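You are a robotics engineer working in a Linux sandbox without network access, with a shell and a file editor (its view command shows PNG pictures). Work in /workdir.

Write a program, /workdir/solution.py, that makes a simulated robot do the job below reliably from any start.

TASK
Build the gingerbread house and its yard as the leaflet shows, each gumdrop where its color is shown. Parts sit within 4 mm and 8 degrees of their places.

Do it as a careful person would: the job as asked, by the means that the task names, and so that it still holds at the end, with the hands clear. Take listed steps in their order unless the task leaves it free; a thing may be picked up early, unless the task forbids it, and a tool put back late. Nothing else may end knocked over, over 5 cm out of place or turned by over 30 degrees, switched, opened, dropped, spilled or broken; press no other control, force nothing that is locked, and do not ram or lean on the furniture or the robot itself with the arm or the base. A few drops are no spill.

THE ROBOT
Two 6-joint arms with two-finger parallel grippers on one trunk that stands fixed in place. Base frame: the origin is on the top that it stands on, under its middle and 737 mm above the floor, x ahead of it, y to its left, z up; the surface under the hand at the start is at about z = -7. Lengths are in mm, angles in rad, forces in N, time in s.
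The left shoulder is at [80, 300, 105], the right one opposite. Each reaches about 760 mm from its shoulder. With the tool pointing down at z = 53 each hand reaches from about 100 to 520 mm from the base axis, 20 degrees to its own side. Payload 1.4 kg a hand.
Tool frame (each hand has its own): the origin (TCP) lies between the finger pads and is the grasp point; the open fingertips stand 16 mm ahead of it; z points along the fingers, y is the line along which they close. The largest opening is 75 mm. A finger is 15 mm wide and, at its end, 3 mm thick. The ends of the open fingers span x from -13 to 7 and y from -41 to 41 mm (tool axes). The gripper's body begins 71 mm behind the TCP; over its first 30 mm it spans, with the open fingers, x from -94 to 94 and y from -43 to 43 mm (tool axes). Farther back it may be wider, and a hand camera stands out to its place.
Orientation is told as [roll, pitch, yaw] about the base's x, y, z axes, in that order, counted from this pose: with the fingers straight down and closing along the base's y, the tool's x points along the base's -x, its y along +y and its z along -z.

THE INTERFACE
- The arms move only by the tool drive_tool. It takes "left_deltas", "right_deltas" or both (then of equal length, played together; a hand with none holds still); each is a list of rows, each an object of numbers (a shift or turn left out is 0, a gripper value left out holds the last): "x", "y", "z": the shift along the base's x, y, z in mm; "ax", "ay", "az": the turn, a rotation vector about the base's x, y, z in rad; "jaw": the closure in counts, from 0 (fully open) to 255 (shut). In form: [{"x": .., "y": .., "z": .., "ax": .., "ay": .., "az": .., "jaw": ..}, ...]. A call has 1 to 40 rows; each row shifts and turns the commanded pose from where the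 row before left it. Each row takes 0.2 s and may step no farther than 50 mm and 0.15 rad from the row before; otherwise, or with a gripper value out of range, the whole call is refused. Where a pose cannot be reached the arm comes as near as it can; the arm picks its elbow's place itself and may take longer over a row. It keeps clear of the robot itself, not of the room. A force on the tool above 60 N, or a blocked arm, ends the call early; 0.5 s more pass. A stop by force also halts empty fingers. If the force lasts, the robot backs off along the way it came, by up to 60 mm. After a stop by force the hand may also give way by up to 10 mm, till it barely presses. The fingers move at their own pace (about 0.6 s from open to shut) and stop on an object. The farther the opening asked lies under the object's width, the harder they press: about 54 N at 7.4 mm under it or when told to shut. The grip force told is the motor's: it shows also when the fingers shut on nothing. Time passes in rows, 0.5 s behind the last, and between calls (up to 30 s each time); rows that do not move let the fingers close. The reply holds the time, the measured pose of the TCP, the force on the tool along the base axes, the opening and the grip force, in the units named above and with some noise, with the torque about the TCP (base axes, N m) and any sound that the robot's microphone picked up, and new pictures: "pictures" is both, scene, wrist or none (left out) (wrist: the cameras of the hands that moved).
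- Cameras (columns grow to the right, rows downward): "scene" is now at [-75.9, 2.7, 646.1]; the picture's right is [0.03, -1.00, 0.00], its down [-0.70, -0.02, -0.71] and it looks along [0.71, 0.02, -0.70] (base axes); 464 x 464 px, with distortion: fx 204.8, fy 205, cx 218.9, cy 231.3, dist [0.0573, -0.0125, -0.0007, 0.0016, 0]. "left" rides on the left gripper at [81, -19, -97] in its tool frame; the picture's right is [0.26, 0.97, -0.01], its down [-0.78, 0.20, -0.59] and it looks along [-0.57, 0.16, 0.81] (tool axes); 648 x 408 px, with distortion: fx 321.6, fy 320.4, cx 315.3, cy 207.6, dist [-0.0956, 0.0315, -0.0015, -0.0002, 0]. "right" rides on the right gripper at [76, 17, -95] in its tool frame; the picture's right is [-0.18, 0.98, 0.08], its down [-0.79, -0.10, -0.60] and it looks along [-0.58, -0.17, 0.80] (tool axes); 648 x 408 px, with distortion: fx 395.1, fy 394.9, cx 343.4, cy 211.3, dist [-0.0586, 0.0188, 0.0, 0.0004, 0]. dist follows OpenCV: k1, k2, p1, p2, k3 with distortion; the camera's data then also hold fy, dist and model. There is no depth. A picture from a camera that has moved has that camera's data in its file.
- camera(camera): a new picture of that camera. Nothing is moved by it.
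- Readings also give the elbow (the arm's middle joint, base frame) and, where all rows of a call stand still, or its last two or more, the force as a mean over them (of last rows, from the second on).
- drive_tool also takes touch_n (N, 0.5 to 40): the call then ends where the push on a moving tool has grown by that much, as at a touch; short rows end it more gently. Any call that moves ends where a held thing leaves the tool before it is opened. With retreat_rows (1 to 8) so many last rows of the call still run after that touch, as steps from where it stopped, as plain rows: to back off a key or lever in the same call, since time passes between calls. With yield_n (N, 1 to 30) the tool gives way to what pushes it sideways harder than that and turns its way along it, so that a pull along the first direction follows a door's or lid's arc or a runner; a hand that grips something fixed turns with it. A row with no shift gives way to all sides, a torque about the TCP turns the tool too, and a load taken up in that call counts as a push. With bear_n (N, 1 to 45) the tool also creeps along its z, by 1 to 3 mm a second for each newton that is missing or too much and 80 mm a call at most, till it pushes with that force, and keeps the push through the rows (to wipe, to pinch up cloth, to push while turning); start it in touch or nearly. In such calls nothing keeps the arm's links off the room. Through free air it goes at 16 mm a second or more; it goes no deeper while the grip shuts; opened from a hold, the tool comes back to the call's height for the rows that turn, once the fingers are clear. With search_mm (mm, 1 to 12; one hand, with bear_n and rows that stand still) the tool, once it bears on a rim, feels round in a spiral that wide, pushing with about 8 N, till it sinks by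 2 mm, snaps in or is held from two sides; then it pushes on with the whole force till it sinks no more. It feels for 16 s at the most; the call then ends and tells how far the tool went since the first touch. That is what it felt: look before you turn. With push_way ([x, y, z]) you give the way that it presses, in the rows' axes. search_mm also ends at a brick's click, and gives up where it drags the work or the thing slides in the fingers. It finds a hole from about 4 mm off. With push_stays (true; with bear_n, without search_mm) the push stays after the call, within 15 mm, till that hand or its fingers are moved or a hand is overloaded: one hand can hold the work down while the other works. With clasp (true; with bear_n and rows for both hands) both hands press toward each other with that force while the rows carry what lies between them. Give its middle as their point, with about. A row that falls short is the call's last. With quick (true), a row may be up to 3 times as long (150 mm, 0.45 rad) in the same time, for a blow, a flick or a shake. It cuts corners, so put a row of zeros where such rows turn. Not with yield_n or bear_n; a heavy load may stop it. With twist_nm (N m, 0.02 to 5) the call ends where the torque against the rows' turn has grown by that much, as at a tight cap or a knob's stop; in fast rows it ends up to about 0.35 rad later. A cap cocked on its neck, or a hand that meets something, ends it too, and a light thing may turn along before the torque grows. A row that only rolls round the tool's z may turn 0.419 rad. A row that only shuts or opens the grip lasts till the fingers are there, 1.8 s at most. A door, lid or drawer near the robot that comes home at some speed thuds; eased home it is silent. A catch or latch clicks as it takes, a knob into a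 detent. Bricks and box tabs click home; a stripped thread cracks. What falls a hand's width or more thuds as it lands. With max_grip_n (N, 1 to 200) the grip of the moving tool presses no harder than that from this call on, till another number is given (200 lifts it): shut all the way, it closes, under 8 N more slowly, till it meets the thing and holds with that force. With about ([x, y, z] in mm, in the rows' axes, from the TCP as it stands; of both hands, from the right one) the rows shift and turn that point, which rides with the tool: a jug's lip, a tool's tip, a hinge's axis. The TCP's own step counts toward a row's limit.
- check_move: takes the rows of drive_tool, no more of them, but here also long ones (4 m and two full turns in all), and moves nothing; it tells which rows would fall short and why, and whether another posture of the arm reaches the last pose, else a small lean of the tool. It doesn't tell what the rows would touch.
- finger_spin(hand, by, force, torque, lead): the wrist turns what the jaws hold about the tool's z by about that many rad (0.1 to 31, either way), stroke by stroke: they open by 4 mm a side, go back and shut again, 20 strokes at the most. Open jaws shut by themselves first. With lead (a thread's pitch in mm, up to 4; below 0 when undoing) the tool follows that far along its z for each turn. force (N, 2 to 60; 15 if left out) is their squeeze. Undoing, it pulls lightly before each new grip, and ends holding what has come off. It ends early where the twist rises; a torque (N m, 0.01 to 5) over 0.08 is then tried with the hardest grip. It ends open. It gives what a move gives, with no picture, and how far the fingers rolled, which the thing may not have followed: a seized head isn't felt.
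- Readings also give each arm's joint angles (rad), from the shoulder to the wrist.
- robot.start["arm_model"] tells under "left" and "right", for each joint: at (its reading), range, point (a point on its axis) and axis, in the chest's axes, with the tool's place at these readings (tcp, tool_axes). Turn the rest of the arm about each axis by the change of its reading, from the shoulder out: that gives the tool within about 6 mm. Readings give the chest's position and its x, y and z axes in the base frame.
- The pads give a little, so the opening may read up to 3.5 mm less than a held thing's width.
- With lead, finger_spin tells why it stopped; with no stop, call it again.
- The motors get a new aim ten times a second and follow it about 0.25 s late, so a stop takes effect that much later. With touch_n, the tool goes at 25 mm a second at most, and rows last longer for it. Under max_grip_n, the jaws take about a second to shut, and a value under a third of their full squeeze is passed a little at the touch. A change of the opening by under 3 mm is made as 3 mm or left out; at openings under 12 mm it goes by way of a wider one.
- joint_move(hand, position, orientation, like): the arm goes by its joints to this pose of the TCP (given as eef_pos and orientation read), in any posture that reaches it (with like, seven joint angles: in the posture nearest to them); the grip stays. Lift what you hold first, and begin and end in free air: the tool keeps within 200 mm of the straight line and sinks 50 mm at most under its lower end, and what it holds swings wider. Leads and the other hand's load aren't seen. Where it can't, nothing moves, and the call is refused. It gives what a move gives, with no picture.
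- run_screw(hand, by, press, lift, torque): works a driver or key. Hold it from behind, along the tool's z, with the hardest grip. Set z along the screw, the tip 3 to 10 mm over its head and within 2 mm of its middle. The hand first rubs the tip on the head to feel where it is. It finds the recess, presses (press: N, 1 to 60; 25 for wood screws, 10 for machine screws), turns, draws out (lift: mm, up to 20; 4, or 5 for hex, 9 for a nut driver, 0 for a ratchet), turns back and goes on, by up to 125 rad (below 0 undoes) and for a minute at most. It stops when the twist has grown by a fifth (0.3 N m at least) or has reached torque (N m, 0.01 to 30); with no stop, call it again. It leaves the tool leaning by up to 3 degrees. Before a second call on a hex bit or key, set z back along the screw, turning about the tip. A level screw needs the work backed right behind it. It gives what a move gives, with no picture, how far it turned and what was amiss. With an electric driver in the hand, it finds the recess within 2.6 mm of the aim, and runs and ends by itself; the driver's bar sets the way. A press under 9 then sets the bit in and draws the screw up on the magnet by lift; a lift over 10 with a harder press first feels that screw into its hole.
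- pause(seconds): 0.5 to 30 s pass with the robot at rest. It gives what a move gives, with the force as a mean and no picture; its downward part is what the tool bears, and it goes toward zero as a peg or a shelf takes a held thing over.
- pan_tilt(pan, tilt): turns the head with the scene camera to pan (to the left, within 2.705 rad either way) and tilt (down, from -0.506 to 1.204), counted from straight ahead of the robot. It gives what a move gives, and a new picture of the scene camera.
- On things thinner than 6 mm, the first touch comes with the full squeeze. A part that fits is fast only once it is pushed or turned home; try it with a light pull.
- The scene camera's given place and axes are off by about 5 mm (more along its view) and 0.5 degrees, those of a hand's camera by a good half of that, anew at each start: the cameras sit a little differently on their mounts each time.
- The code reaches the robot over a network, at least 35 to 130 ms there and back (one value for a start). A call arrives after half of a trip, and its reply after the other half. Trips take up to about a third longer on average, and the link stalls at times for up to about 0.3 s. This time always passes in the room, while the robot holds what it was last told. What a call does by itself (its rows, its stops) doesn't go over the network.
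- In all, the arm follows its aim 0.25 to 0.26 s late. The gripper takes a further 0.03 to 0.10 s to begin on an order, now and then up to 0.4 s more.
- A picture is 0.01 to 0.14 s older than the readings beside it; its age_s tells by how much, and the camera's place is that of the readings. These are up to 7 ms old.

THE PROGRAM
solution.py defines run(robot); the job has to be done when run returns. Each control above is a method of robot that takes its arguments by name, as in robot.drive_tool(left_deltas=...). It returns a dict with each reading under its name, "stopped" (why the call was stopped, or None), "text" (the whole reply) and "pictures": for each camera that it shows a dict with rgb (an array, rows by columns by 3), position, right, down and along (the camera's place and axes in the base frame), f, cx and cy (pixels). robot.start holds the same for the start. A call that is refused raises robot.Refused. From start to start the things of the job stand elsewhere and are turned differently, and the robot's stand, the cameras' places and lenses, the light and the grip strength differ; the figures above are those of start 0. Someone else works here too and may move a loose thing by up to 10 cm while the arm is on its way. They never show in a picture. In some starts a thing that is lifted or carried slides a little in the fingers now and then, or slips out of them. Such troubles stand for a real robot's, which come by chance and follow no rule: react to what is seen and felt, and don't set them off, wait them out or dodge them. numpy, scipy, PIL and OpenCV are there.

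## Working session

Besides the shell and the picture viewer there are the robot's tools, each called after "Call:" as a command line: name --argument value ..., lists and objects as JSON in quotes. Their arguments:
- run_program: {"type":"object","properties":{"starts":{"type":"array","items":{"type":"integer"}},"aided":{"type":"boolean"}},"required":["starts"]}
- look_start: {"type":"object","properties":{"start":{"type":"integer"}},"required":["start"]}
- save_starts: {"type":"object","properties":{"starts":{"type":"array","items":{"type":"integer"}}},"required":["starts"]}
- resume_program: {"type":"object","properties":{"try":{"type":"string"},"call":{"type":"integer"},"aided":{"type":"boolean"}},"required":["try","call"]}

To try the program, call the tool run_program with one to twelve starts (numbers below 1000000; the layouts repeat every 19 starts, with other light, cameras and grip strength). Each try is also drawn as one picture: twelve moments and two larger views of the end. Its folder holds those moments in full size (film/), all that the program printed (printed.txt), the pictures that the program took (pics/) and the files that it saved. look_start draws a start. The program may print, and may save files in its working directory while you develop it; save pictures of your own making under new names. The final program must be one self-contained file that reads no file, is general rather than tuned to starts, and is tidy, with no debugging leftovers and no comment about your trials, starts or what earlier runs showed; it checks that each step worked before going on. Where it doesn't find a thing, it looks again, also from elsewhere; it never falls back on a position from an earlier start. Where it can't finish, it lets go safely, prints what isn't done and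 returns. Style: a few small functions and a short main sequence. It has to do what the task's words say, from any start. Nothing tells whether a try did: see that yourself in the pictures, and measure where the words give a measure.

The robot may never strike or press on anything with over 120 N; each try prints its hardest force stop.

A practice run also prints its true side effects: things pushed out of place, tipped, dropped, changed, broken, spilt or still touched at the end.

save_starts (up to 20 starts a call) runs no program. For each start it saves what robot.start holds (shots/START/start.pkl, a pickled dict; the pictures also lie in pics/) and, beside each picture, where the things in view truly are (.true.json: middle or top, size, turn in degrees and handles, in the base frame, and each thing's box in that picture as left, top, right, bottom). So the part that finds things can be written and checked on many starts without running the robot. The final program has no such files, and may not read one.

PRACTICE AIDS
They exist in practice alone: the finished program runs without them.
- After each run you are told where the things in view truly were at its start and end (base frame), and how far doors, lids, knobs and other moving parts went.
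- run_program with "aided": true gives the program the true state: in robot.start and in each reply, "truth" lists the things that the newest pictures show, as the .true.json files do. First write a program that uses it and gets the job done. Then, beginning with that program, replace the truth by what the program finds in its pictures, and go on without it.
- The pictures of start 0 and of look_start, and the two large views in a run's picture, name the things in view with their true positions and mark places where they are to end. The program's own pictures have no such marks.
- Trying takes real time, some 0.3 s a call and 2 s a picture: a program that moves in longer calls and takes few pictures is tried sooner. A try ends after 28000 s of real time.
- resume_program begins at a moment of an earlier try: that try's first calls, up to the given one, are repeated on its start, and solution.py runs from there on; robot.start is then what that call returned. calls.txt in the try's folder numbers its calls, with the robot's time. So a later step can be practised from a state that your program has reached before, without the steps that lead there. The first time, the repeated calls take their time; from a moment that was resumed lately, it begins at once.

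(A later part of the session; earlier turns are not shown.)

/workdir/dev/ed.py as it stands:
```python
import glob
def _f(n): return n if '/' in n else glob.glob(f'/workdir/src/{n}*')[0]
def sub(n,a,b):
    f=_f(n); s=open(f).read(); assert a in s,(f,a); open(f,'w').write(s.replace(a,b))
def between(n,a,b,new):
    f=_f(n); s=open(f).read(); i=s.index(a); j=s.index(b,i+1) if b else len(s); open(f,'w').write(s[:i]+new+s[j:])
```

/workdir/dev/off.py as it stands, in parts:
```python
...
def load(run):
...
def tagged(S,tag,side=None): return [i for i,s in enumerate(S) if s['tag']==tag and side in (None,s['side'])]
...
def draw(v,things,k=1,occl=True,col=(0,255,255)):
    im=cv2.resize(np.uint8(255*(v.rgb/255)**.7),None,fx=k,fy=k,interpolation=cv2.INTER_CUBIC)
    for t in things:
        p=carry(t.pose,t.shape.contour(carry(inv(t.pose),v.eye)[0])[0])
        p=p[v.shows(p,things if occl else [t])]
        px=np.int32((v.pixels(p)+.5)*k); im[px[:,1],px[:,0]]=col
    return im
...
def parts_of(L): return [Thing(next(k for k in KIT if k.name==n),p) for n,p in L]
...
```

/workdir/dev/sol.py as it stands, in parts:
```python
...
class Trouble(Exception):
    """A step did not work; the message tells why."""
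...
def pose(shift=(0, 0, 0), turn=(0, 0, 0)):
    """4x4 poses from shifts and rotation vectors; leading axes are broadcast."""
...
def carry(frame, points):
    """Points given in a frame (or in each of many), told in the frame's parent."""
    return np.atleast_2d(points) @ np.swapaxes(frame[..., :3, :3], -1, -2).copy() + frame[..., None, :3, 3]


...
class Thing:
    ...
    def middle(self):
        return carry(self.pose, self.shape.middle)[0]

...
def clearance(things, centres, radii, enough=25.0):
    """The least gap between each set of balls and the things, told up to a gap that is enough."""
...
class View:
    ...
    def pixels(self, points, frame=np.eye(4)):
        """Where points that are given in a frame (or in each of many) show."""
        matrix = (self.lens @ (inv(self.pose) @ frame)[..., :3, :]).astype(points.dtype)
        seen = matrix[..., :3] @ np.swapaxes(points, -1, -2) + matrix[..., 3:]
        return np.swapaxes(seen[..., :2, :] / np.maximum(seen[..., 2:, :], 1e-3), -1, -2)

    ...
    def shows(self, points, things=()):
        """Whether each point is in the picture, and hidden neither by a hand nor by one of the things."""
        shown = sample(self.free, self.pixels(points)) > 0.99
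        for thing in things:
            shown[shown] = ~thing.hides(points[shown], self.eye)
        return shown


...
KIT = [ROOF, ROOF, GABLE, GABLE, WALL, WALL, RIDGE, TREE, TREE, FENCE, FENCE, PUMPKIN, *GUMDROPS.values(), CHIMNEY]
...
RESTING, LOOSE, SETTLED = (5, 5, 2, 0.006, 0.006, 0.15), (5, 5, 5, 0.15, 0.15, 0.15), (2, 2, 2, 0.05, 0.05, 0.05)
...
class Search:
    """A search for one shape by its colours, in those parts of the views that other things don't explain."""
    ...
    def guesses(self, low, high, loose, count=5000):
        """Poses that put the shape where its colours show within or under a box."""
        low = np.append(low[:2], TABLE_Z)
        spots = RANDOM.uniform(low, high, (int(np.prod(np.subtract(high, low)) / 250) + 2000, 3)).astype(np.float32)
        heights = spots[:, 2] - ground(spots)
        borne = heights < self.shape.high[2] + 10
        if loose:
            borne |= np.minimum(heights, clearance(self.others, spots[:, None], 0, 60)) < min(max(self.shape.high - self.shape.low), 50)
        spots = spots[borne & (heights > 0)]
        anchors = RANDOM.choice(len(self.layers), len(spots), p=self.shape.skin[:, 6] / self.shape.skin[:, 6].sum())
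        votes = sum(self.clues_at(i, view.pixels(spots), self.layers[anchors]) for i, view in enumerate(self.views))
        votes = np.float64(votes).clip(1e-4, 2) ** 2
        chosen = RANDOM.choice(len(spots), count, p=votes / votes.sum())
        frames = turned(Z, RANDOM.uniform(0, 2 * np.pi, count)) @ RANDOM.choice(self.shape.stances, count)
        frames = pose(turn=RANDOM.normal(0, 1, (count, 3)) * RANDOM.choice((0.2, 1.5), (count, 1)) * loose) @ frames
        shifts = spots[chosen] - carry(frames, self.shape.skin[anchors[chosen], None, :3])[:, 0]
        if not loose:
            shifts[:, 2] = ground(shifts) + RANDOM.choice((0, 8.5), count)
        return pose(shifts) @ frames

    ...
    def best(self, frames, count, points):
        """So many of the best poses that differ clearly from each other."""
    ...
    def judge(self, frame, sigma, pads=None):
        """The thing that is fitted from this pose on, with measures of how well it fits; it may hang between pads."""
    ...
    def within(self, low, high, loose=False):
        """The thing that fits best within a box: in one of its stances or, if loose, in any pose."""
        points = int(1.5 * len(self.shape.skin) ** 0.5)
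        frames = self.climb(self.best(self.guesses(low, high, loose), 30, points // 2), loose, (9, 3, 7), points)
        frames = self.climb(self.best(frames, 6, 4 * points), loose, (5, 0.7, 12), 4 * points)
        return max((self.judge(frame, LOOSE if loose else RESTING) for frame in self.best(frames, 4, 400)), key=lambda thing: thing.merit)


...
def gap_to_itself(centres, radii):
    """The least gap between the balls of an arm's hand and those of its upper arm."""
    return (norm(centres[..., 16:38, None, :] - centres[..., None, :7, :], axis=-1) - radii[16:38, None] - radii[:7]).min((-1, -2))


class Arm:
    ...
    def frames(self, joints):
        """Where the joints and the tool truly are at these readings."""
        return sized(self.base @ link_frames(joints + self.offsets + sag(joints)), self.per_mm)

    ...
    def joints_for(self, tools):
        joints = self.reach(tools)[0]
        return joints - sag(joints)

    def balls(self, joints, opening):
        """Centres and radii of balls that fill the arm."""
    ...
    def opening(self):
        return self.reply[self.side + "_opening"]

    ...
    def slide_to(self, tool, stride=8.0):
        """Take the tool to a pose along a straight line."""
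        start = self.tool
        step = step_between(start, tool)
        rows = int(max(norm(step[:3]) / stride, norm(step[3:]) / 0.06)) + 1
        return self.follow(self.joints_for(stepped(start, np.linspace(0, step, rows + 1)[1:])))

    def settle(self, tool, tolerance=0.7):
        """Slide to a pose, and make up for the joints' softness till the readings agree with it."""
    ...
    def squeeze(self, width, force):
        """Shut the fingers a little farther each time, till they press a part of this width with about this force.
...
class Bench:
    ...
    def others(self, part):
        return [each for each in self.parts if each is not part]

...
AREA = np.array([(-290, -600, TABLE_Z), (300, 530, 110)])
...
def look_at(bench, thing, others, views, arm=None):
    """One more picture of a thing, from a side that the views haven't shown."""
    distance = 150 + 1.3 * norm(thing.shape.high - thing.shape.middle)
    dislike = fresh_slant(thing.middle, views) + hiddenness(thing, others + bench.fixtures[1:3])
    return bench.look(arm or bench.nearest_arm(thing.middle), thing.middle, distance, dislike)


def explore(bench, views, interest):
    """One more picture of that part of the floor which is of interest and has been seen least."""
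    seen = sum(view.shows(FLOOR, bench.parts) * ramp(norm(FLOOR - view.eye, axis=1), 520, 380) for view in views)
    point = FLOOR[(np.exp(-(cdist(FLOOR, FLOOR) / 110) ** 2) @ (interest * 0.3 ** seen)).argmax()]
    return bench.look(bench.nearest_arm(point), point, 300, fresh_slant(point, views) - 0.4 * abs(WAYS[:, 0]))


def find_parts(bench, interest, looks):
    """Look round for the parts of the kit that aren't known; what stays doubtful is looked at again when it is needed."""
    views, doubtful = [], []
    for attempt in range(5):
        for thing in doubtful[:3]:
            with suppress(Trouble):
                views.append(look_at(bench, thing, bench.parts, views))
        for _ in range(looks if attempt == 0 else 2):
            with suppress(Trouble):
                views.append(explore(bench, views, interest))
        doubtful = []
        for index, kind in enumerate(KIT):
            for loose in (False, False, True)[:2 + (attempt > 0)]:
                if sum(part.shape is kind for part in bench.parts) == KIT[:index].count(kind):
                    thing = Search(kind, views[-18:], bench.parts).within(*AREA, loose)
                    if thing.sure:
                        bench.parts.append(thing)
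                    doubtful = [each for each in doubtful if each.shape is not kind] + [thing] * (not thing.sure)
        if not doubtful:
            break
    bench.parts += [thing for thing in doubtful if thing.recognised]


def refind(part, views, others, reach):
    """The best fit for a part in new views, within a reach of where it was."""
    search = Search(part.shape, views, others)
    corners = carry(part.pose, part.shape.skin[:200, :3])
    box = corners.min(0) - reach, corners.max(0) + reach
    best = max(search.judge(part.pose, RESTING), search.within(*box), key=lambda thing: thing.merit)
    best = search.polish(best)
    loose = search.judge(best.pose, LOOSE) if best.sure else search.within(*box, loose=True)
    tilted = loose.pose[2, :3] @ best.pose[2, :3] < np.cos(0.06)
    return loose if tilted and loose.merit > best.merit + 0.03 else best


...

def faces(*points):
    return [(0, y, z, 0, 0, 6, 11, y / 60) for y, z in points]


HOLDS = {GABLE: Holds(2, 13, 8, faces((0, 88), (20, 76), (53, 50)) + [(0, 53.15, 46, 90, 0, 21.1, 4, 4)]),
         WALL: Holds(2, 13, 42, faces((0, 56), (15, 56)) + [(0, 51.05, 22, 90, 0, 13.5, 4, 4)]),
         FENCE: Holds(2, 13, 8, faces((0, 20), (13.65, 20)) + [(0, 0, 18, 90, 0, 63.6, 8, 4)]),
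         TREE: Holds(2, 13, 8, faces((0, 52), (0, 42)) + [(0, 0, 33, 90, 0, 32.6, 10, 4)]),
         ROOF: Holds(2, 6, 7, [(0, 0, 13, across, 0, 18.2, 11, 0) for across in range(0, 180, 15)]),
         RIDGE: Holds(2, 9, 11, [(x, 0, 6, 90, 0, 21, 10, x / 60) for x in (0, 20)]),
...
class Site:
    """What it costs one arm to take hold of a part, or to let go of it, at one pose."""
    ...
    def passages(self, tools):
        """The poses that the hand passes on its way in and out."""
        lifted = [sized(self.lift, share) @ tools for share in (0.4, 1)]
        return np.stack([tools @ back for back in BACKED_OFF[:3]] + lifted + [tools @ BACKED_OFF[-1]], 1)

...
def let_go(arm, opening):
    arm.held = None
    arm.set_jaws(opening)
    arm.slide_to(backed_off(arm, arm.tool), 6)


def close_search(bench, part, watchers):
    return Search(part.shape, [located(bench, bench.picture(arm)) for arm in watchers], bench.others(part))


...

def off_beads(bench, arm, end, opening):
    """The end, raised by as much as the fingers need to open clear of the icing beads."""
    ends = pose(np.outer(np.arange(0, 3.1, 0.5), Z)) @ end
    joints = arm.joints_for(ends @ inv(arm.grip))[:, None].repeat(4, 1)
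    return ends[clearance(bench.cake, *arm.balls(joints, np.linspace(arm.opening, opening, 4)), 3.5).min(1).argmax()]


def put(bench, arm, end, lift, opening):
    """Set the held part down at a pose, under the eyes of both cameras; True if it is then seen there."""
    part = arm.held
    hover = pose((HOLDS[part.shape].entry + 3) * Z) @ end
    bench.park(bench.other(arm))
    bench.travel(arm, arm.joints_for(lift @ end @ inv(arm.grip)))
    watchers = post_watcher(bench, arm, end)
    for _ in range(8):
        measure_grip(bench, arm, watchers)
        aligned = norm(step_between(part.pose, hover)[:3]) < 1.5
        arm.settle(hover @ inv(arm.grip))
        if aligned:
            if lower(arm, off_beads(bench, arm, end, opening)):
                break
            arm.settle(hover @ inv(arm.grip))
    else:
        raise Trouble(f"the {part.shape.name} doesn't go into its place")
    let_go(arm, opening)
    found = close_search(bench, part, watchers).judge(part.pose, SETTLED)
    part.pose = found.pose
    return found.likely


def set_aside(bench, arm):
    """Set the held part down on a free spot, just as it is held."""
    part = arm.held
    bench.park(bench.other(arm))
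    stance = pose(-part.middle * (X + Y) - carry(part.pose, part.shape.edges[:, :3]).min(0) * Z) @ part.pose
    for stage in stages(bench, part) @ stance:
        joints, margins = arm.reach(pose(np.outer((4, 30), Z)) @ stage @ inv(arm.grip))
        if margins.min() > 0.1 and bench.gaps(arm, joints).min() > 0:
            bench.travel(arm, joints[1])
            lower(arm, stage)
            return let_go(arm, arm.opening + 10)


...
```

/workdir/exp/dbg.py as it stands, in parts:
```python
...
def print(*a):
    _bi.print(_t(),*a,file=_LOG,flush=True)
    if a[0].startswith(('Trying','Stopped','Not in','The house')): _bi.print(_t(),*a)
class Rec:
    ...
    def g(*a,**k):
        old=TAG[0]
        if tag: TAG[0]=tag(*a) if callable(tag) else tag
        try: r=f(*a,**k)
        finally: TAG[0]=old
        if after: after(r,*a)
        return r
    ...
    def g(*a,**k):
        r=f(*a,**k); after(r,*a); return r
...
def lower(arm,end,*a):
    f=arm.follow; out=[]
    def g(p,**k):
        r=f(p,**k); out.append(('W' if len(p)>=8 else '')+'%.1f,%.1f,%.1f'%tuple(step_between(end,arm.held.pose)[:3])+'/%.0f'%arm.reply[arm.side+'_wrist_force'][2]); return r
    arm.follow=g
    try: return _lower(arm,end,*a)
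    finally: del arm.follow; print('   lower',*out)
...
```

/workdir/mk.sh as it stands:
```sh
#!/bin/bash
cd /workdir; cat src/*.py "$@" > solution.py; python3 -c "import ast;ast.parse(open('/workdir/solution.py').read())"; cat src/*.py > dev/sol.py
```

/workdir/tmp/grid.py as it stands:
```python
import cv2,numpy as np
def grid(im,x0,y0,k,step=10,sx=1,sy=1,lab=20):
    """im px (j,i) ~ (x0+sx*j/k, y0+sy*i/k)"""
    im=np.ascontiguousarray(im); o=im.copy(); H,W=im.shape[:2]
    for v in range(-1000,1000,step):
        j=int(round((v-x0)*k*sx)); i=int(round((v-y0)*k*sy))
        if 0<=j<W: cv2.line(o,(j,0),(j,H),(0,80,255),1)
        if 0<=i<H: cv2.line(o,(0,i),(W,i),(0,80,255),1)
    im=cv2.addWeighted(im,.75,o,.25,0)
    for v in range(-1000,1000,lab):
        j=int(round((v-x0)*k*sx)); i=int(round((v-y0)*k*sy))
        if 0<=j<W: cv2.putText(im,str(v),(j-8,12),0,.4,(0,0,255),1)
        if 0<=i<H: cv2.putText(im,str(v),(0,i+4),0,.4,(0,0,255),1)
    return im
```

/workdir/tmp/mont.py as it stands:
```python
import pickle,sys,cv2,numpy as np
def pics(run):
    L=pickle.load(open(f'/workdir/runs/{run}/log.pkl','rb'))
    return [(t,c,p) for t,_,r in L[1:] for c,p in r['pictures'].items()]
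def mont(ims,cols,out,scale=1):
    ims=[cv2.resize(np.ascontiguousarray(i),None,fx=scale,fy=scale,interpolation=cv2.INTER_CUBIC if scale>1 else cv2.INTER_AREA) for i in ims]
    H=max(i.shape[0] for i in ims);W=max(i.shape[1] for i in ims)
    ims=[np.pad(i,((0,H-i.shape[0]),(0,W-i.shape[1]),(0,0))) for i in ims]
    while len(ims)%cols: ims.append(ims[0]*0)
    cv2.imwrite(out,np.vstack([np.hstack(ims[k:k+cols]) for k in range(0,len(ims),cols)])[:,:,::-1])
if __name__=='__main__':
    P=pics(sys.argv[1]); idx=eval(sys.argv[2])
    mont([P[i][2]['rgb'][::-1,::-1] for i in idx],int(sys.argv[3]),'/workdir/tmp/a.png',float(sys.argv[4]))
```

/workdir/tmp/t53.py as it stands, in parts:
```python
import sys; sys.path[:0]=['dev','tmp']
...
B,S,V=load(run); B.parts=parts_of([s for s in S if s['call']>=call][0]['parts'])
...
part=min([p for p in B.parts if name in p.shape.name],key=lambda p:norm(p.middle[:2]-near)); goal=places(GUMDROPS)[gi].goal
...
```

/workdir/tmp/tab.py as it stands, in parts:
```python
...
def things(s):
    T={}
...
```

```bash
cd /workdir && cat >> tmp/t53.py <<'E'
import collections
print([(p.shape.name,p.middle.round()) for p in B.parts if norm(p.middle-part.middle)<170])
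for a in B.arms:
    s=Site(B,a,part,part.pose); r,t=np.nonzero(np.isfinite(s.costs)); C=collections.Counter(); best=[]
    for i,k in list(zip(r,t))[::3]:
        j=a.joints_for(s.passages((s.frames[k]@H.tools[i])[None]))[0]; c,rad=a.balls(j,np.full(len(j),H.openings[i]))
        d=[clearance([th],c[:,3:],1.25*rad[3:],8).min() for th in s.things[:-1]]+[clearance(s.things[-1:],c[:3],rad,8).min()*2,gap_to_itself(c,rad).min()/3-1]
        m=int(np.argmin(d)); nm=getattr(s.things[m].shape,'name',m) if m<len(s.things) else 'self'; C[nm,H.widths[i]]+=1; best.append((round(d[m],1),nm,H.widths[i]))
    print(a.side,len(s.things),dict(C),sorted(best,key=lambda x:-x[0])[:4])
E
export OMP_NUM_THREADS=1; python3 tmp/t53.py 032_start9 144 gable 1 137,230 | tail -3 | sed 's/np.float64//g;s/array//g'; python3 tmp/t53.py 032_start53 496 fence 8 -141,139 | tail -3| sed 's/np.float64//g;s/array//g'; grep -B8 -A6 "^\[332\]    judge 2 (0.5" runs/0{28,30,31,32}*/log.txt | cut -c6-170
```

```text
[('wall', ([-16., 233.,  22.])), ('tree', ([144., 240.,  35.])), ('tree', ([141., 178.,  33.])), ('fence', ([160., 259.,   3.])), ('fence', ([ 92., 362.,   7.])), ('red gumdrop', ([167., 205.,  -5.])), ('gable', ([137., 230.,  44.]))]
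left 65 {(1, (21.1)): 11, ('wall', (21.1)): 25} [((-6.3), 'wall', (21.1)), ((-7.4), 'wall', (21.1)), ((-8.8), 'wall', (21.1)), ((-9.5), 'wall', (21.1))]
right 65 {} []
[('fence', ([-141.,  139.,   -9.]))]
left 65 {(0, (63.6)): 23, (1, (63.6)): 20, (29, (63.6)): 18, (2, (63.6)): 30} [((-1.1), 2, (63.6)), ((-1.1), 2, (63.6)), ((-1.5), 2, (63.6)), ((-1.5), 2, (63.6))]
right 65 {(29, (63.6)): 42} [((-8.3), 29, (63.6)), ((-9.2), 29, (63.6)), ((-12.9), 29, (63.6)), ((-12.9), 29, (63.6))]
028_start45/log.txt-[285] INSPECT roof [ -49.5 -209.    10. ] moved 0.5 tilt 0 q0.76 m0.78
028_start45/log.txt-[285]   PLAN left cost 1.4 to [28.8 32.6 76. ] hold [-4.8 -4.8 24.9] tilts 40 29
028_start45/log.txt-[290]    judge 1 (1.0 0.0 -0.1 | 0.0 0.0 0.1) q0.55 m0.54
028_start45/log.txt-[302]    grip True w19.5 18.2/5.0 17.9/8.3 17.9/9.7 17.4/14.3
028_start45/log.txt-[309]    held 2 (0.8 0.7 1.9 | 1.1 0.5 -1.2) q0.32 m0.23
028_start45/log.txt-[315]    held 2 (2.0 -0.5 0.8 | -1.7 -0.3 -1.3) q0.44 m0.18
028_start45/log.txt-[319]    held 2 (0.2 -0.6 0.3 | -0.9 -0.2 -0.4) q0.48 m0.34
028_start45/log.txt-[328]    lower 0.0,-0.0,5.8/0 0.8,-0.4,4.1/0 2.3,-0.7,3.4/2 W1.9,0.8,2.3/-0 1.8,0.7,2.1/0
028_start45/log.txt:[332]    judge 2 (0.5 -1.6 0.4 | -0.9 0.7 -0.2) q0.21 m-0.39
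028_start45/log.txt-[337] INSPECT roof [ 60.5 123.7  -0.1] moved 124.6 tilt 5 q0.55 m0.72
028_start45/log.txt-[337]   PLAN left cost 1.7 to [28.8 32.6 76. ] hold [ 3.1  5.4 25.6] tilts 19 26
028_start45/log.txt-[343]    judge 1 (0.3 0.4 -0.0 | -0.0 0.0 0.1) q0.18 m0.18
028_start45/log.txt-[343] Trying again: the roof isn't where it was.
028_start45/log.txt-[348] INSPECT roof [ 50.4 113.6  14.5] moved 20.4 tilt 9 q0.62 m0.74
028_start45/log.txt-[348]   PLAN left cost 1.1 to [28.8 32.6 76. ] hold [ 2.8  4.8 23.8] tilts 19 26
```

```bash
cd /workdir && cat > tmp/t54.py <<'E'
import sys; sys.path[:0]=['dev','tmp']
from off import *
B,S,V=load('032_start9'); ids=[i for i in tagged(S,'survey') if S[i]['call']<90]; vs=[V(i) for i in ids]; print(len(vs))
for n in (12,len(vs)):
    P=[]; o=[]
    for k in KIT:
        t=Search(k,vs[:n],P).within(*AREA); o.append(f"{k.name[:4]}{t.middle.round().astype(int)} q{t.fit.quality:.2f} m{t.match:.2f}{'' if t.sure else '?'}")
        if t.sure: P.append(t)
    print(' | '.join(o))
T=parts_of([s for s in S if s['call']>=90][0]['parts']); g=T[-1]
ims=[cv2.getRectSubPix(draw(v,T,1),(320,260),tuple(map(float,v.pixels(g.middle[None])[0]))) for v in vs if v.shows(carry(g.pose,g.shape.skin[:40,:3])).any()]
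print(len(ims)); ims+=[ims[0]*0]*(-len(ims)%4); cv2.imwrite('tmp/a.png',np.vstack([np.hstack(ims[i:i+4]) for i in range(0,len(ims),4)])[...,::-1])
E
OMP_NUM_THREADS=1 python3 tmp/t54.py
```

```text
15
roof[ -57 -211   10] q0.60 m0.75 | roof[  30 -208   10] q0.56 m0.76 | gabl[ 71 230  46] q0.60 m0.61 | gabl[ 22 215   8] q0.20 m0.46? | wall[-33 234  32] q0.29 m0.46? | wall[-16 233  22] q0.48 m0.57 | ridg[ 116 -212    6] q0.67 m0.62 | tree[129 194  28] q0.32 m0.27? | tree[-41 366  25] q0.56 m0.47 | fenc[151 258  18] q0.32 m0.66 | fenc[166 176   7] q0.29 m0.63? | pump[ -72 -451   -6] q0.53 m0.56 | red [142 223  13] q0.34 m0.76 | yell[ 118 -404    2] q0.51 m0.74 | gree[-144 -164  -12] q0.62 m0.82 | purp[ 167 -318    1] q0.63 m0.81 | chim[  45 -309   12] q0.53 m0.58
roof[ -58 -211   10] q0.56 m0.74 | roof[  30 -209   10] q0.54 m0.75 | gabl[ 71 230  45] q0.67 m0.57 | gabl[139 230  44] q0.62 m0.60 | wall[-17 232  23] q0.49 m0.56 | wall[-51 223  23] q0.59 m0.09 | ridg[ 116 -212    5] q0.68 m0.66 | tree[-42 365  26] q0.63 m0.50 | tree[  4 356  27] q0.57 m0.48 | fenc[ 92 362   8] q0.59 m0.63 | fenc[139 365   7] q0.65 m0.42 | pump[ -72 -450   -6] q0.52 m0.55 | red [ 185 -193    1] q0.68 m0.68 | yell[ 118 -403    2] q0.53 m0.72 | gree[-144 -164  -12] q0.61 m0.79 | purp[ 167 -318    1] q0.63 m0.81 | chim[  45 -309   12] q0.50 m0.49
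8
```

View /workdir/tmp/a.png

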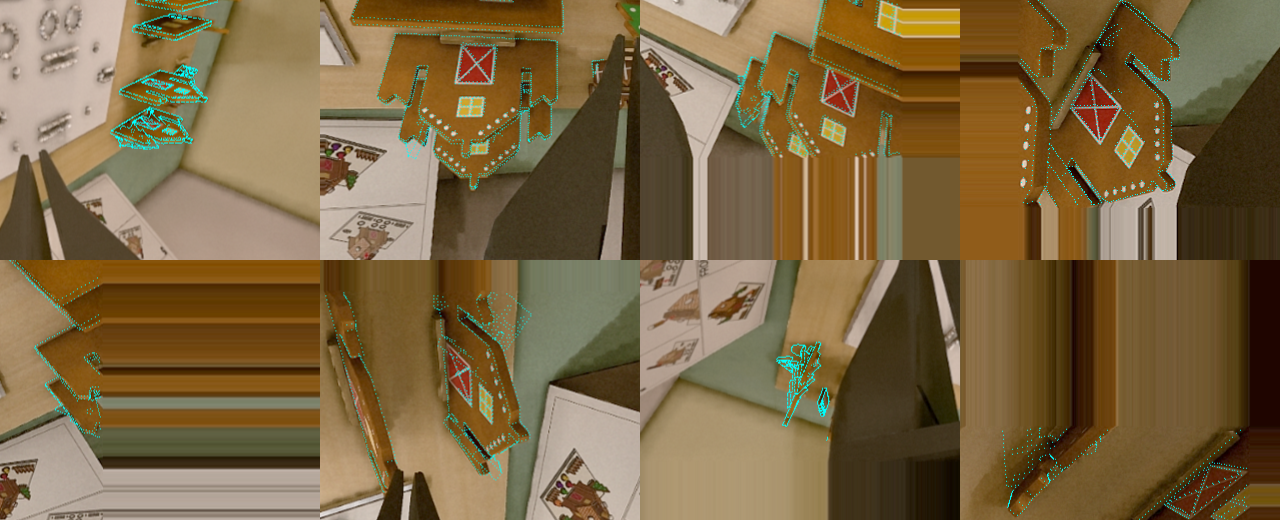

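```bash
cd /workdir && grep -H "slipped" runs/0*/log.txt runs/02[0-7]*/printed.txt | cut -c6-100 | sort -u; PYTHONPATH=dev python3 - <<'E'
from ed import *
between('65','def find_parts(','def refind(','''def best_find(search, loose):
    """The best of up to three searches over the whole area; the last one may take any pose."""
    finds = []
    while len(finds) < 3 and not any(thing.sure for thing in finds):
        finds.append(search.within(*AREA, loose and len(finds) == 2))
    return max(finds, key=lambda thing: (thing.sure, thing.merit))


def find_parts(bench, interest, looks):
    """Look round for the parts of the kit that aren't known; weak finds are made anew as more views come in."""
    known, views, doubtful = list(bench.parts), [], []
    for attempt in range(5):
        for thing in doubtful[:3]:
            with suppress(Trouble):
                views.append(look_at(bench, thing, bench.others(thing), views))
        for _ in range(looks if attempt == 0 else 2):
            with suppress(Trouble):
                views.append(explore(bench, views, interest))
        bench.parts, doubtful = [part for part in bench.parts if part in known or part.sure and part.fit.quality > 0.5], []
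        for index, kind in enumerate(KIT):
            if sum(part.shape is kind for part in bench.parts) == KIT[:index].count(kind):
                thing = best_find(Search(kind, views, bench.parts), attempt > 0)
                if thing.recognised:
                    bench.parts.append(thing)
                if not thing.sure or thing.fit.quality < 0.44 - 0.04 * attempt:
                    doubtful.append(thing)
        if not doubtful:
            break


''')
sub('70','''def faces(*points):
    return [(0, y, z, 0, 0, 6, 11, y / 60) for y, z in points]
''','''def faces(*points):
    return [(0, y, z, 0, 0, 6, 11, y / 60) for y, z in points]


def top_and_bottom(height):
    return [(0, 0, height / 2, 0, slant, height, 8, 4) for slant in (90, -90)]
''')
sub('70','[(0, 51.05, 22, 90, 0, 13.5, 4, 4)])','[(0, 51.05, 22, 90, 0, 13.5, 4, 4)] + top_and_bottom(63.6))')
sub('70','[(0, 0, 18, 90, 0, 63.6, 8, 4)])','[(0, 0, 18, 90, 0, 63.6, 8, 4)] + top_and_bottom(30.8))')
E
./mk.sh exp/dbg.py; export OMP_NUM_THREADS=1; python3 tmp/t53.py 032_start53 496 fence 8 -141,139 | sed -n 5,8p
cat > solution.py <<'E'
import numpy as np
def run(robot):
    def fence():
        r=robot.camera(camera='right')
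        return [(t['centre'],t['tilt']) for t in r['truth'] if 'fence' in t['name'] and t['centre'][1]<250]
    def go(rows):
        r=robot.drive_tool(left_deltas=rows); print(rows[0],len(rows),r['left_eef_pos'],r['left_opening'],r['left_grip_force'],r['stopped'],fence())
    jaw=lambda o:[{'jaw':255*(1-o/75)}]
    print(fence())
    go(jaw(17)); go([{'z':3}]*2+[{}]); go([{'z':5.7}]*6+[{}]); robot.pause(seconds=8); print(fence())
    go(jaw(3.5)); go([{'z':-4}]*10+[{}]); go(jaw(17)); go([{'z':5.7}]*7+[{}])
E
```

```text
031_start53/log.txt:[1533] Trying again: the purple gumdrop slipped out of the fingers.
031_start53/log.txt:[723] Trying again: the pumpkin slipped out of the fingers.
left reach 596 545 110 lifts 25.0 25.0
  start 56 0.30490338185954574
  both inf inf
right reach 794 514 0 lifts 25.0 25.0
```

Call:
resume_program --try "032_start53" --call 480 --aided true

```text
start 53: the program ran to its end; ended at 957 s after 17 calls; force stops 0; side effects: none; picture: runs/033_start53/film.png
truly, at the start (base frame, mm): gingerbread gable middle [342.0, 237.0, 60.0], turned 92.0 degrees; gingerbread wall middle [226.0, 221.0, 38.0], turned 91.0 degrees; gingerbread fence middle [382.0, 339.0, 22.0], turned 84.0 degrees; gingerbread roof middle [248.0, -241.0, 24.0], turned 79.0 degrees; gingerbread gable middle [405.0, 231.0, 60.0], turned 86.0 degrees; gingerbread wall middle [293.0, 221.0, 38.0], turned 91.0 degrees; gingerbread fence middle [406.0, 359.0, 22.0], turned 84.0 degrees; gingerbread tree middle [307.0, 354.0, 41.0], turned 82.0 degrees; gingerbread roof middle [337.0, -231.0, 24.0], turned 90.0 degrees; chocolate ridge middle [414.0, -243.0, 19.0], turned 100.0 degrees; wafer chimney middle [459.0, -180.0, 27.0], turned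 -161.0 degrees; green gumdrop middle [176.0, -255.0, 15.0], turned -75.0 degrees; purple gumdrop middle [364.0, -453.0, 4.0], turned 156.0 degrees; marzipan pumpkin middle [435.0, -401.0, 19.0], turned 143.0 degrees; pastry work board middle [324.0, -11.0, 7.0], turned -89.0 degrees; iced cake board middle [290.0, -11.0, 14.0], turned -89.0 degrees
truly, at the end (base frame, mm): gingerbread gable middle [279.0, -11.0, 68.0], turned 91.0 degrees; gingerbread wall middle [320.0, 28.0, 46.0], turned -180.0 degrees; gingerbread fence middle [201.0, 68.0, 29.0], turned -90.0 degrees; gingerbread tree middle [210.0, 371.0, 41.0], turned 93.0 degrees; gingerbread roof middle [321.0, -50.0, 97.0], turned 1.0 degrees; gingerbread gable middle [360.0, -10.0, 68.0], turned 91.0 degrees; gingerbread wall middle [321.0, -50.0, 46.0], turned -180.0 degrees; gingerbread fence middle [406.0, 359.0, 22.0], turned 84.0 degrees; gingerbread tree middle [307.0, 354.0, 41.0], turned 82.0 degrees; gingerbread roof middle [322.0, 28.0, 97.0], turned -179.0 degrees; chocolate ridge middle [320.0, -10.0, 115.0], turned -179.0 degrees; wafer chimney middle [321.0, -11.0, 129.0], turned -134.0 degrees; purple gumdrop middle [364.0, -453.0, 4.0], turned 156.0 degrees; marzipan pumpkin middle [435.0, -401.0, 19.0], turned 143.0 degrees; iced cake board middle [291.0, -11.0, 14.0], turned -90.0 degrees; pastry work board middle [324.0, -11.0, 7.0], turned -89.0 degrees
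[([201.0, 68.0, 30.0], 0)]
{'jaw': 197.2} 1 [194.5, 54.0, 45.5] 17.2 0.1 None [([198.0, 68.0, 30.0], 11)]
{'z': 3} 3 [194.5, 54.7, 47.2] 17.2 0.1 None [([198.0, 68.0, 31.0], 10)]
{'z': 5.7} 7 [193.5, 55.3, 81.0] 17.2 0.1 None [([197.0, 69.0, 65.0], 8)]
[([197.0, 69.0, 65.0], 8)]
{'jaw': 243.1} 1 [194.2, 55.3, 82.0] 5.0 17.5 None [([202.0, 69.0, 65.0], 0)]
{'z': -4} 11 [194.5, 54.9, 51.3] 5.0 17.8 None [([201.0, 68.0, 35.0], 0)]
{'jaw': 197.2} 1 [195.5, 52.1, 49.8] 17.0 0.1 None [([201.0, 68.0, 29.0], 0)]
{'z': 5.7} 8 [194.3, 55.9, 80.3] 17.0 0.1 None [([201.0, 68.0, 29.0], 0)]
```

```bash
cd /workdir && PYTHONPATH=dev python3 - <<'E'
from ed import *
between('80','def off_beads(','def put(','''def least_rise(arm, tool, opening, things, most):
    """The least lift of the tool that lets the fingers move clear of the things, between the grip and an opening."""
    lifts = pose(np.linspace(0 * Z, most * Z, 7))
    joints = arm.joints_for(lifts @ tool)[:, None].repeat(4, 1)
    return lifts[clearance(things, *arm.balls(joints, np.linspace(arm.width - 1, opening, 4)), 3.5).min(1).argmax()]


def release(bench, arm, opening, watchers):
    """Let go of the held part; True if it is then seen. If it has clung to a finger, it is held again."""
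    part = arm.held
    let_go(arm, opening)
    found = close_search(bench, part, watchers).judge(part.pose, SETTLED)
    part.pose = found.pose
    if found.fit.quality < 0.4:
        arm.slide_to(least_rise(arm, pose(-3 * Z) @ arm.tool, opening, [part], 24) @ arm.tool)
        if arm.squeeze(arm.width, HOLDS[part.shape].force):
            arm.held = part
    return found.likely


''')
between('80','''        if aligned:
''','def set_aside(','''        if aligned:
            if lower(arm, least_rise(arm, end @ inv(arm.grip), opening, bench.cake, 3) @ end):
                seen = release(bench, arm, opening, watchers)
                if not arm.held:
                    return seen
            arm.settle(hover @ inv(arm.grip))
    raise Trouble(f"the {part.shape.name} doesn't go into its place")


''')
E
./mk.sh exp/dbg.py
```

```text
(no output)
```

Call:
run_program --starts '[53,9,1,2,3,4]' --aided true

```text
start 53: the program ran to its end; ended at 3626 s after 1413 calls; force stops 0; side effects: ginger red is still touched; picture: runs/034_start53/film.png
truly, at the start (base frame, mm): gingerbread gable middle [342.0, 237.0, 60.0], turned 92.0 degrees; gingerbread wall middle [226.0, 221.0, 38.0], turned 91.0 degrees; gingerbread fence middle [382.0, 339.0, 22.0], turned 84.0 degrees; gingerbread roof middle [248.0, -241.0, 24.0], turned 79.0 degrees; gingerbread gable middle [405.0, 231.0, 60.0], turned 86.0 degrees; gingerbread wall middle [293.0, 221.0, 38.0], turned 91.0 degrees; gingerbread fence middle [406.0, 359.0, 22.0], turned 84.0 degrees; gingerbread tree middle [307.0, 354.0, 41.0], turned 82.0 degrees; gingerbread roof middle [337.0, -231.0, 24.0], turned 90.0 degrees; chocolate ridge middle [414.0, -243.0, 19.0], turned 100.0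 degrees; wafer chimney middle [459.0, -180.0, 27.0], turned -161.0 degrees; green gumdrop middle [176.0, -255.0, 15.0], turned -75.0 degrees; purple gumdrop middle [364.0, -453.0, 4.0], turned 156.0 degrees; marzipan pumpkin middle [435.0, -401.0, 19.0], turned 143.0 degrees; pastry work board middle [324.0, -11.0, 7.0], turned -89.0 degrees; iced cake board middle [290.0, -11.0, 14.0], turned -89.0 degrees
truly, at the end (base frame, mm): gingerbread gable middle [279.0, -11.0, 68.0], turned 91.0 degrees; gingerbread wall middle [320.0, 27.0, 46.0], turned -180.0 degrees; gingerbread fence middle [201.0, 68.0, 29.0], turned -89.0 degrees; gingerbread tree middle [320.0, -112.0, 49.0], turned -89.0 degrees; gingerbread roof middle [321.0, -50.0, 97.0], turned 1.0 degrees; gingerbread gable middle [361.0, -10.0, 68.0], turned 90.0 degrees; gingerbread wall middle [320.0, -50.0, 46.0], turned -180.0 degrees; gingerbread fence middle [202.0, -92.0, 29.0], turned -89.0 degrees; gingerbread tree middle [319.0, 89.0, 49.0], turned -90.0 degrees; gingerbread roof middle [321.0, 28.0, 97.0], turned -179.0 degrees; chocolate ridge middle [319.0, -11.0, 115.0], turned -180.0 degrees; wafer chimney middle [319.0, -12.0, 129.0], turned -129.0 degrees; red gumdrop middle [328.0, -342.0, 274.0], turned 154.0 degrees; green gumdrop middle [176.0, -255.0, 15.0], turned -75.0 degrees; purple gumdrop middle [364.0, -453.0, 4.0], turned 156.0 degrees; marzipan pumpkin middle [247.0, -90.0, 27.0], turned -177.0 degrees
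[762] Trying again: the red gumdrop slipped out of the fingers.
[1412] Stopped: the red gumdrop doesn't get to its place.
[1413] Not in place: red gumdrop, green gumdrop, yellow gumdrop, purple gumdrop.

start 9: the program ran to its end; ended at 1897 s after 968 calls; force stops 0; side effects: none; picture: runs/034_start9/film.png
truly, at the start (base frame, mm): gingerbread gable middle [450.0, 278.0, 60.0], turned 84.0 degrees; gingerbread wall middle [329.0, 284.0, 39.0], turned 83.0 degrees; gingerbread fence middle [484.0, 406.0, 22.0], turned 99.0 degrees; gingerbread tree middle [354.0, 423.0, 42.0], turned 70.0 degrees; gingerbread roof middle [275.0, -144.0, 25.0], turned 89.0 degrees; gingerbread gable middle [516.0, 271.0, 60.0], turned 84.0 degrees; gingerbread wall middle [363.0, 290.0, 39.0], turned 85.0 degrees; gingerbread fence middle [531.0, 403.0, 22.0], turned 84.0 degrees; gingerbread tree middle [397.0, 409.0, 42.0], turned 80.0 degrees; gingerbread roof middle [360.0, -151.0, 25.0], turned 73.0 degrees; chocolate ridge middle [446.0, -163.0, 20.0], turned -124.0 degrees; wafer chimney middle [365.0, -251.0, 28.0], turned 99.0 degrees; red gumdrop middle [515.0, -151.0, 16.0], turned -157.0 degrees; green gumdrop middle [193.0, -86.0, 3.0], turned -100.0 degrees; yellow gumdrop middle [427.0, -353.0, 16.0], turned 66.0 degrees; purple gumdrop middle [484.0, -273.0, 16.0], turned -121.0 degrees
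truly, at the end (base frame, mm): gingerbread gable middle [421.0, 51.0, 68.0], turned -96.0 degrees; gingerbread wall middle [377.0, 17.0, 46.0], turned -6.0 degrees; gingerbread fence middle [276.0, 146.0, 30.0], turned 84.0 degrees; gingerbread tree middle [372.0, -43.0, 49.0], turned -97.0 degrees; gingerbread roof middle [378.0, 17.0, 97.0], turned -6.0 degrees; gingerbread gable middle [342.0, 60.0, 68.0], turned -96.0 degrees; gingerbread wall middle [386.0, 94.0, 46.0], turned -6.0 degrees; gingerbread fence middle [259.0, -9.0, 30.0], turned -96.0 degrees; gingerbread tree middle [393.0, 154.0, 49.0], turned -96.0 degrees; gingerbread roof middle [387.0, 94.0, 97.0], turned 174.0 degrees; chocolate ridge middle [383.0, 56.0, 114.0], turned 174.0 degrees; wafer chimney middle [384.0, 56.0, 128.0], turned 166.0 degrees; red gumdrop middle [308.0, 84.0, 24.0], turned -112.0 degrees; yellow gumdrop middle [272.0, 87.0, 24.0], turned 160.0 degrees; purple gumdrop middle [269.0, 49.0, 24.0], turned 143.0 degrees; marzipan pumpkin middle [303.0, -13.0, 28.0], turned 116.0 degrees
[968] The house and its yard are built.

start 1: the program ran to its end; ended at 3860 s after 1439 calls; force stops 0; side effects: ginger pumpkin is still touched; picture: runs/034_start1/film.png
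truly, at the start (base frame, mm): gingerbread gable middle [362.0, 262.0, 58.0], turned 89.0 degrees; gingerbread wall middle [203.0, 265.0, 36.0], turned 86.0 degrees; gingerbread fence middle [365.0, 402.0, 19.0], turned 87.0 degrees; gingerbread roof middle [222.0, -194.0, 21.0], turned 82.0 degrees; gingerbread gable middle [411.0, 241.0, 58.0], turned 84.0 degrees; gingerbread wall middle [293.0, 264.0, 36.0], turned 89.0 degrees; gingerbread fence middle [434.0, 382.0, 19.0], turned 89.0 degrees; gingerbread roof middle [301.0, -223.0, 21.0], turned 89.0 degrees; chocolate ridge middle [400.0, -203.0, 16.0], turned -129.0 degrees; wafer chimney middle [463.0, -243.0, 24.0], turned -76.0 degrees; green gumdrop middle [462.0, -337.0, 12.0], turned 150.0 degrees; yellow gumdrop middle [153.0, -206.0, 12.0], turned 3.0 degrees; purple gumdrop middle [276.0, -380.0, 12.0], turned -44.0 degrees; marzipan pumpkin middle [403.0, -407.0, 16.0], turned 63.0 degrees; pastry work board middle [318.0, 24.0, 3.0], turned -91.0 degrees; iced cake board middle [283.0, 25.0, 11.0], turned -91.0 degrees
truly, at the end (base frame, mm): gingerbread gable middle [271.0, 25.0, 66.0], turned 89.0 degrees; gingerbread wall middle [314.0, 64.0, 44.0], turned 179.0 degrees; gingerbread fence middle [193.0, 108.0, 27.0], turned -91.0 degrees; gingerbread tree middle [312.0, -79.0, 47.0], turned 89.0 degrees; gingerbread roof middle [316.0, 65.0, 96.0], turned 179.0 degrees; gingerbread gable middle [355.0, 24.0, 66.0], turned 89.0 degrees; gingerbread wall middle [313.0, -16.0, 44.0], turned 179.0 degrees; gingerbread fence middle [190.0, -56.0, 27.0], turned -91.0 degrees; gingerbread tree middle [315.0, 127.0, 47.0], turned -91.0 degrees; gingerbread roof middle [314.0, -16.0, 96.0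], turned 179.0 degrees; chocolate ridge middle [314.0, 25.0, 115.0], turned 179.0 degrees; wafer chimney middle [314.0, 26.0, 129.0], turned -39.0 degrees; red gumdrop middle [187.0, -361.0, 12.0], turned 45.0 degrees; green gumdrop middle [462.0, -337.0, 12.0], turned 150.0 degrees; yellow gumdrop middle [153.0, -206.0, 12.0], turned 3.0 degrees; purple gumdrop middle [276.0, -380.0, 12.0], turned -44.0 degrees
[636] Trying again: the tree isn't where it was.
[721] Trying again: the pumpkin slipped out of the fingers.
[744] Trying again: no hand can take the pumpkin to its place.
[1438] Stopped: the pumpkin doesn't get to its place.
[1439] Not in place: pumpkin, red gumdrop, green gumdrop, yellow gumdrop, purple gumdrop.

start 2: the program ran to its end; ended at 2395 s after 956 calls; force stops 0; side effects: none; picture: runs/034_start2/film.png
truly, at the start (base frame, mm): gingerbread gable middle [391.0, 214.0, 61.0], turned 94.0 degrees; gingerbread wall middle [276.0, 208.0, 39.0], turned 84.0 degrees; gingerbread fence middle [360.0, 370.0, 22.0], turned 87.0 degrees; gingerbread tree middle [222.0, 358.0, 41.0], turned 97.0 degrees; gingerbread roof middle [268.0, -263.0, 24.0], turned 76.0 degrees; gingerbread gable middle [444.0, 224.0, 61.0], turned 98.0 degrees; gingerbread wall middle [320.0, 227.0, 39.0], turned 93.0 degrees; gingerbread fence middle [438.0, 376.0, 22.0], turned 93.0 degrees; gingerbread tree middle [291.0, 350.0, 41.0], turned 75.0 degrees; gingerbread roof middle [367.0, -259.0, 24.0], turned 99.0 degrees; chocolate ridge middle [454.0, -236.0, 19.0], turned -87.0 degrees; wafer chimney middle [481.0, -382.0, 27.0], turned -117.0 degrees; red gumdrop middle [493.0, -420.0, 15.0], turned 36.0 degrees; purple gumdrop middle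 [504.0, -258.0, 15.0], turned 19.0 degrees; marzipan pumpkin middle [242.0, -338.0, 19.0], turned 169.0 degrees; iced cake board middle [328.0, -10.0, 14.0], turned -87.0 degrees
truly, at the end (base frame, mm): gingerbread gable middle [399.0, -6.0, 69.0], turned 93.0 degrees; gingerbread wall middle [360.0, -48.0, 46.0], turned 3.0 degrees; gingerbread fence middle [231.0, 66.0, 30.0], turned 93.0 degrees; gingerbread tree middle [231.0, 305.0, 21.0], turned -59.0 degrees; gingerbread roof middle [359.0, -49.0, 99.0], turned 3.0 degrees; gingerbread gable middle [316.0, -11.0, 69.0], turned 93.0 degrees; gingerbread wall middle [355.0, 31.0, 46.0], turned -177.0 degrees; gingerbread fence middle [241.0, -95.0, 30.0], turned -87.0 degrees; gingerbread tree middle [353.0, 94.0, 49.0], turned -87.0 degrees; gingerbread roof middle [356.0, 32.0, 99.0], turned 3.0 degrees; chocolate ridge middle [359.0, -8.0, 117.0], turned -177.0 degrees; wafer chimney middle [359.0, -8.0, 131.0], turned -63.0 degrees; red gumdrop middle [493.0, -420.0, 15.0], turned 36.0 degrees; green gumdrop middle [238.0, -435.0, 15.0], turned 120.0 degrees; yellow gumdrop middle [225.0, -393.0, 15.0], turned 87.0 degrees; purple gumdrop middle [504.0, -258.0, 15.0], turned 19.0 degrees
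[590] Trying again: the tree slipped out of the fingers.
[613] Trying again: no hand can take the tree to its place.
[632] Trying again: no hand can take the tree to its place.
[651] Trying again: no hand can take the tree to its place.
[688] Trying again: no hand can take the tree to its place.
[707] Trying again: no hand can take the tree to its place.
[726] Trying again: no hand can take the tree to its place.
[745] Trying again: no hand can take the tree to its place.
[880] Trying again: no hand can take the tree to its place.
[899] Trying again: no hand can take the tree to its place.
[943] Trying again: no hand can take the tree to its place.
[955] Stopped: the tree doesn't get to its place.
[956] Not in place: tree, pumpkin, red gumdrop, green gumdrop, yellow gumdrop, purple gumdrop.

start 3: the program ran to its end; ended at 2677 s after 969 calls; force stops 0; side effects: none; picture: runs/034_start3/film.png
truly, at the start (base frame, mm): gingerbread gable middle [369.0, 129.0, 59.0], turned 74.0 degrees; gingerbread wall middle [257.0, 138.0, 36.0], turned 85.0 degrees; gingerbread fence middle [407.0, 273.0, 20.0], turned 86.0 degrees; gingerbread tree middle [250.0, 285.0, 39.0], turned 99.0 degrees; gingerbread roof middle [219.0, -345.0, 22.0], turned 84.0 degrees; gingerbread gable middle [464.0, 121.0, 59.0], turned 85.0 degrees; gingerbread wall middle [326.0, 132.0, 36.0], turned 85.0 degrees; gingerbread fence middle [451.0, 272.0, 20.0], turned 97.0 degrees; gingerbread tree middle [314.0, 253.0, 39.0], turned 97.0 degrees; gingerbread roof middle [297.0, -351.0, 22.0], turned 86.0 degrees; chocolate ridge middle [383.0, -327.0, 17.0], turned 74.0 degrees; wafer chimney middle [161.0, -491.0, 25.0], turned 3.0 degrees; red gumdrop middle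 [158.0, -461.0, 13.0], turned -49.0 degrees; purple gumdrop middle [420.0, -482.0, 13.0], turned -32.0 degrees; pastry work board middle [336.0, -107.0, 4.0], turned -95.0 degrees; iced cake board middle [301.0, -104.0, 12.0], turned -95.0 degrees
truly, at the end (base frame, mm): gingerbread gable middle [372.0, -110.0, 67.0], turned 85.0 degrees; gingerbread wall middle [335.0, -66.0, 44.0], turned -5.0 degrees; gingerbread fence middle [217.0, -16.0, 27.0], turned 85.0 degrees; gingerbread tree middle [322.0, -210.0, 47.0], turned 85.0 degrees; gingerbread roof middle [327.0, -146.0, 97.0], turned 175.0 degrees; gingerbread gable middle [289.0, -103.0, 67.0], turned 85.0 degrees; gingerbread wall middle [328.0, -146.0, 44.0], turned -5.0 degrees; gingerbread fence middle [204.0, -179.0, 27.0], turned 85.0 degrees; gingerbread tree middle [340.0, -5.0, 47.0], turned 85.0 degrees; gingerbread roof middle [336.0, -66.0, 97.0], turned 175.0 degrees; chocolate ridge middle [331.0, -106.0, 115.0], turned -5.0 degrees; wafer chimney middle [331.0, -106.0, 129.0], turned 137.0 degrees; red gumdrop middle [254.0, -81.0, 21.0], turned 71.0 degrees; green gumdrop middle [116.0, -365.0, 0.0], turned 27.0 degrees; yellow gumdrop middle [317.0, -520.0, 13.0], turned 33.0 degrees; purple gumdrop middle [420.0, -482.0, 13.0], turned -32.0 degrees
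[697] Trying again: no hand can take the green gumdrop to its place.
[718] Trying again: no hand can take the green gumdrop to its place.
[736] Trying again: no hand can take the green gumdrop to its place.
[754] Trying again: no hand can take the green gumdrop to its place.
[786] Trying again: no hand can take the green gumdrop to its place.
[805] Trying again: no hand can take the green gumdrop to its place.
[824] Trying again: no hand can take the green gumdrop to its place.
[843] Trying again: no hand can take the green gumdrop to its place.
[873] Trying again: no hand can take the green gumdrop to its place.
[892] Trying again: no hand can take the green gumdrop to its place.
[910] Trying again: no hand can take the green gumdrop to its place.
[930] Trying again: no hand can take the green gumdrop to its place.
[956] Trying again: no hand can take the green gumdrop to its place.
[968] Stopped: the green gumdrop doesn't get to its place.
[969] Not in place: green gumdrop, yellow gumdrop, purple gumdrop.

start 4: the program ran to its end; ended at 1710 s after 871 calls; force stops 0; side effects: none; picture: runs/034_start4/film.png
truly, at the start (base frame, mm): gingerbread gable middle [410.0, 227.0, 53.0], turned 84.0 degrees; gingerbread wall middle [293.0, 235.0, 32.0], turned 85.0 degrees; gingerbread fence middle [425.0, 357.0, 16.0], turned 84.0 degrees; gingerbread tree middle [311.0, 376.0, 35.0], turned 90.0 degrees; gingerbread roof middle [213.0, -199.0, 19.0], turned -95.0 degrees; gingerbread gable middle [454.0, 214.0, 53.0], turned 84.0 degrees; gingerbread wall middle [361.0, 226.0, 32.0], turned 75.0 degrees; gingerbread fence middle [475.0, 330.0, 16.0], turned 88.0 degrees; gingerbread tree middle [345.0, 363.0, 35.0], turned 80.0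 degrees; gingerbread roof middle [321.0, -193.0, 19.0], turned 84.0 degrees; chocolate ridge middle [391.0, -202.0, 14.0], turned 79.0 degrees; wafer chimney middle [438.0, -91.0, 22.0], turned -164.0 degrees; red gumdrop middle [280.0, -388.0, 10.0], turned 19.0 degrees; green gumdrop middle [368.0, -426.0, -1.0], turned -42.0 degrees; yellow gumdrop middle [449.0, -202.0, 10.0], turned 110.0 degrees; purple gumdrop middle [344.0, -376.0, 10.0], turned -57.0 degrees
truly, at the end (base frame, mm): gingerbread gable middle [304.0, 13.0, 61.0], turned 84.0 degrees; gingerbread wall middle [348.0, 46.0, 40.0], turned 174.0 degrees; gingerbread fence middle [239.0, 97.0, 24.0], turned -96.0 degrees; gingerbread tree middle [332.0, -87.0, 43.0], turned -96.0 degrees; gingerbread roof middle [339.0, -30.0, 89.0], turned -7.0 degrees; gingerbread gable middle [382.0, 4.0, 61.0], turned 84.0 degrees; gingerbread wall middle [340.0, -29.0, 40.0], turned -6.0 degrees; gingerbread fence middle [222.0, -55.0, 24.0], turned 84.0 degrees; gingerbread tree middle [355.0, 105.0, 43.0], turned -96.0 degrees; gingerbread roof middle [347.0, 46.0, 89.0], turned 173.0 degrees; chocolate ridge middle [343.0, 9.0, 107.0], turned -6.0 degrees; wafer chimney middle [343.0, 8.0, 120.0], turned -148.0 degrees; red gumdrop middle [271.0, 35.0, 18.0], turned -30.0 degrees; green gumdrop middle [267.0, -1.0, 18.0], turned -142.0 degrees; yellow gumdrop middle [236.0, 39.0, 18.0], turned 130.0 degrees; purple gumdrop middle [232.0, 2.0, 18.0], turned -160.0 degrees
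[871] The house and its yard are built.
```

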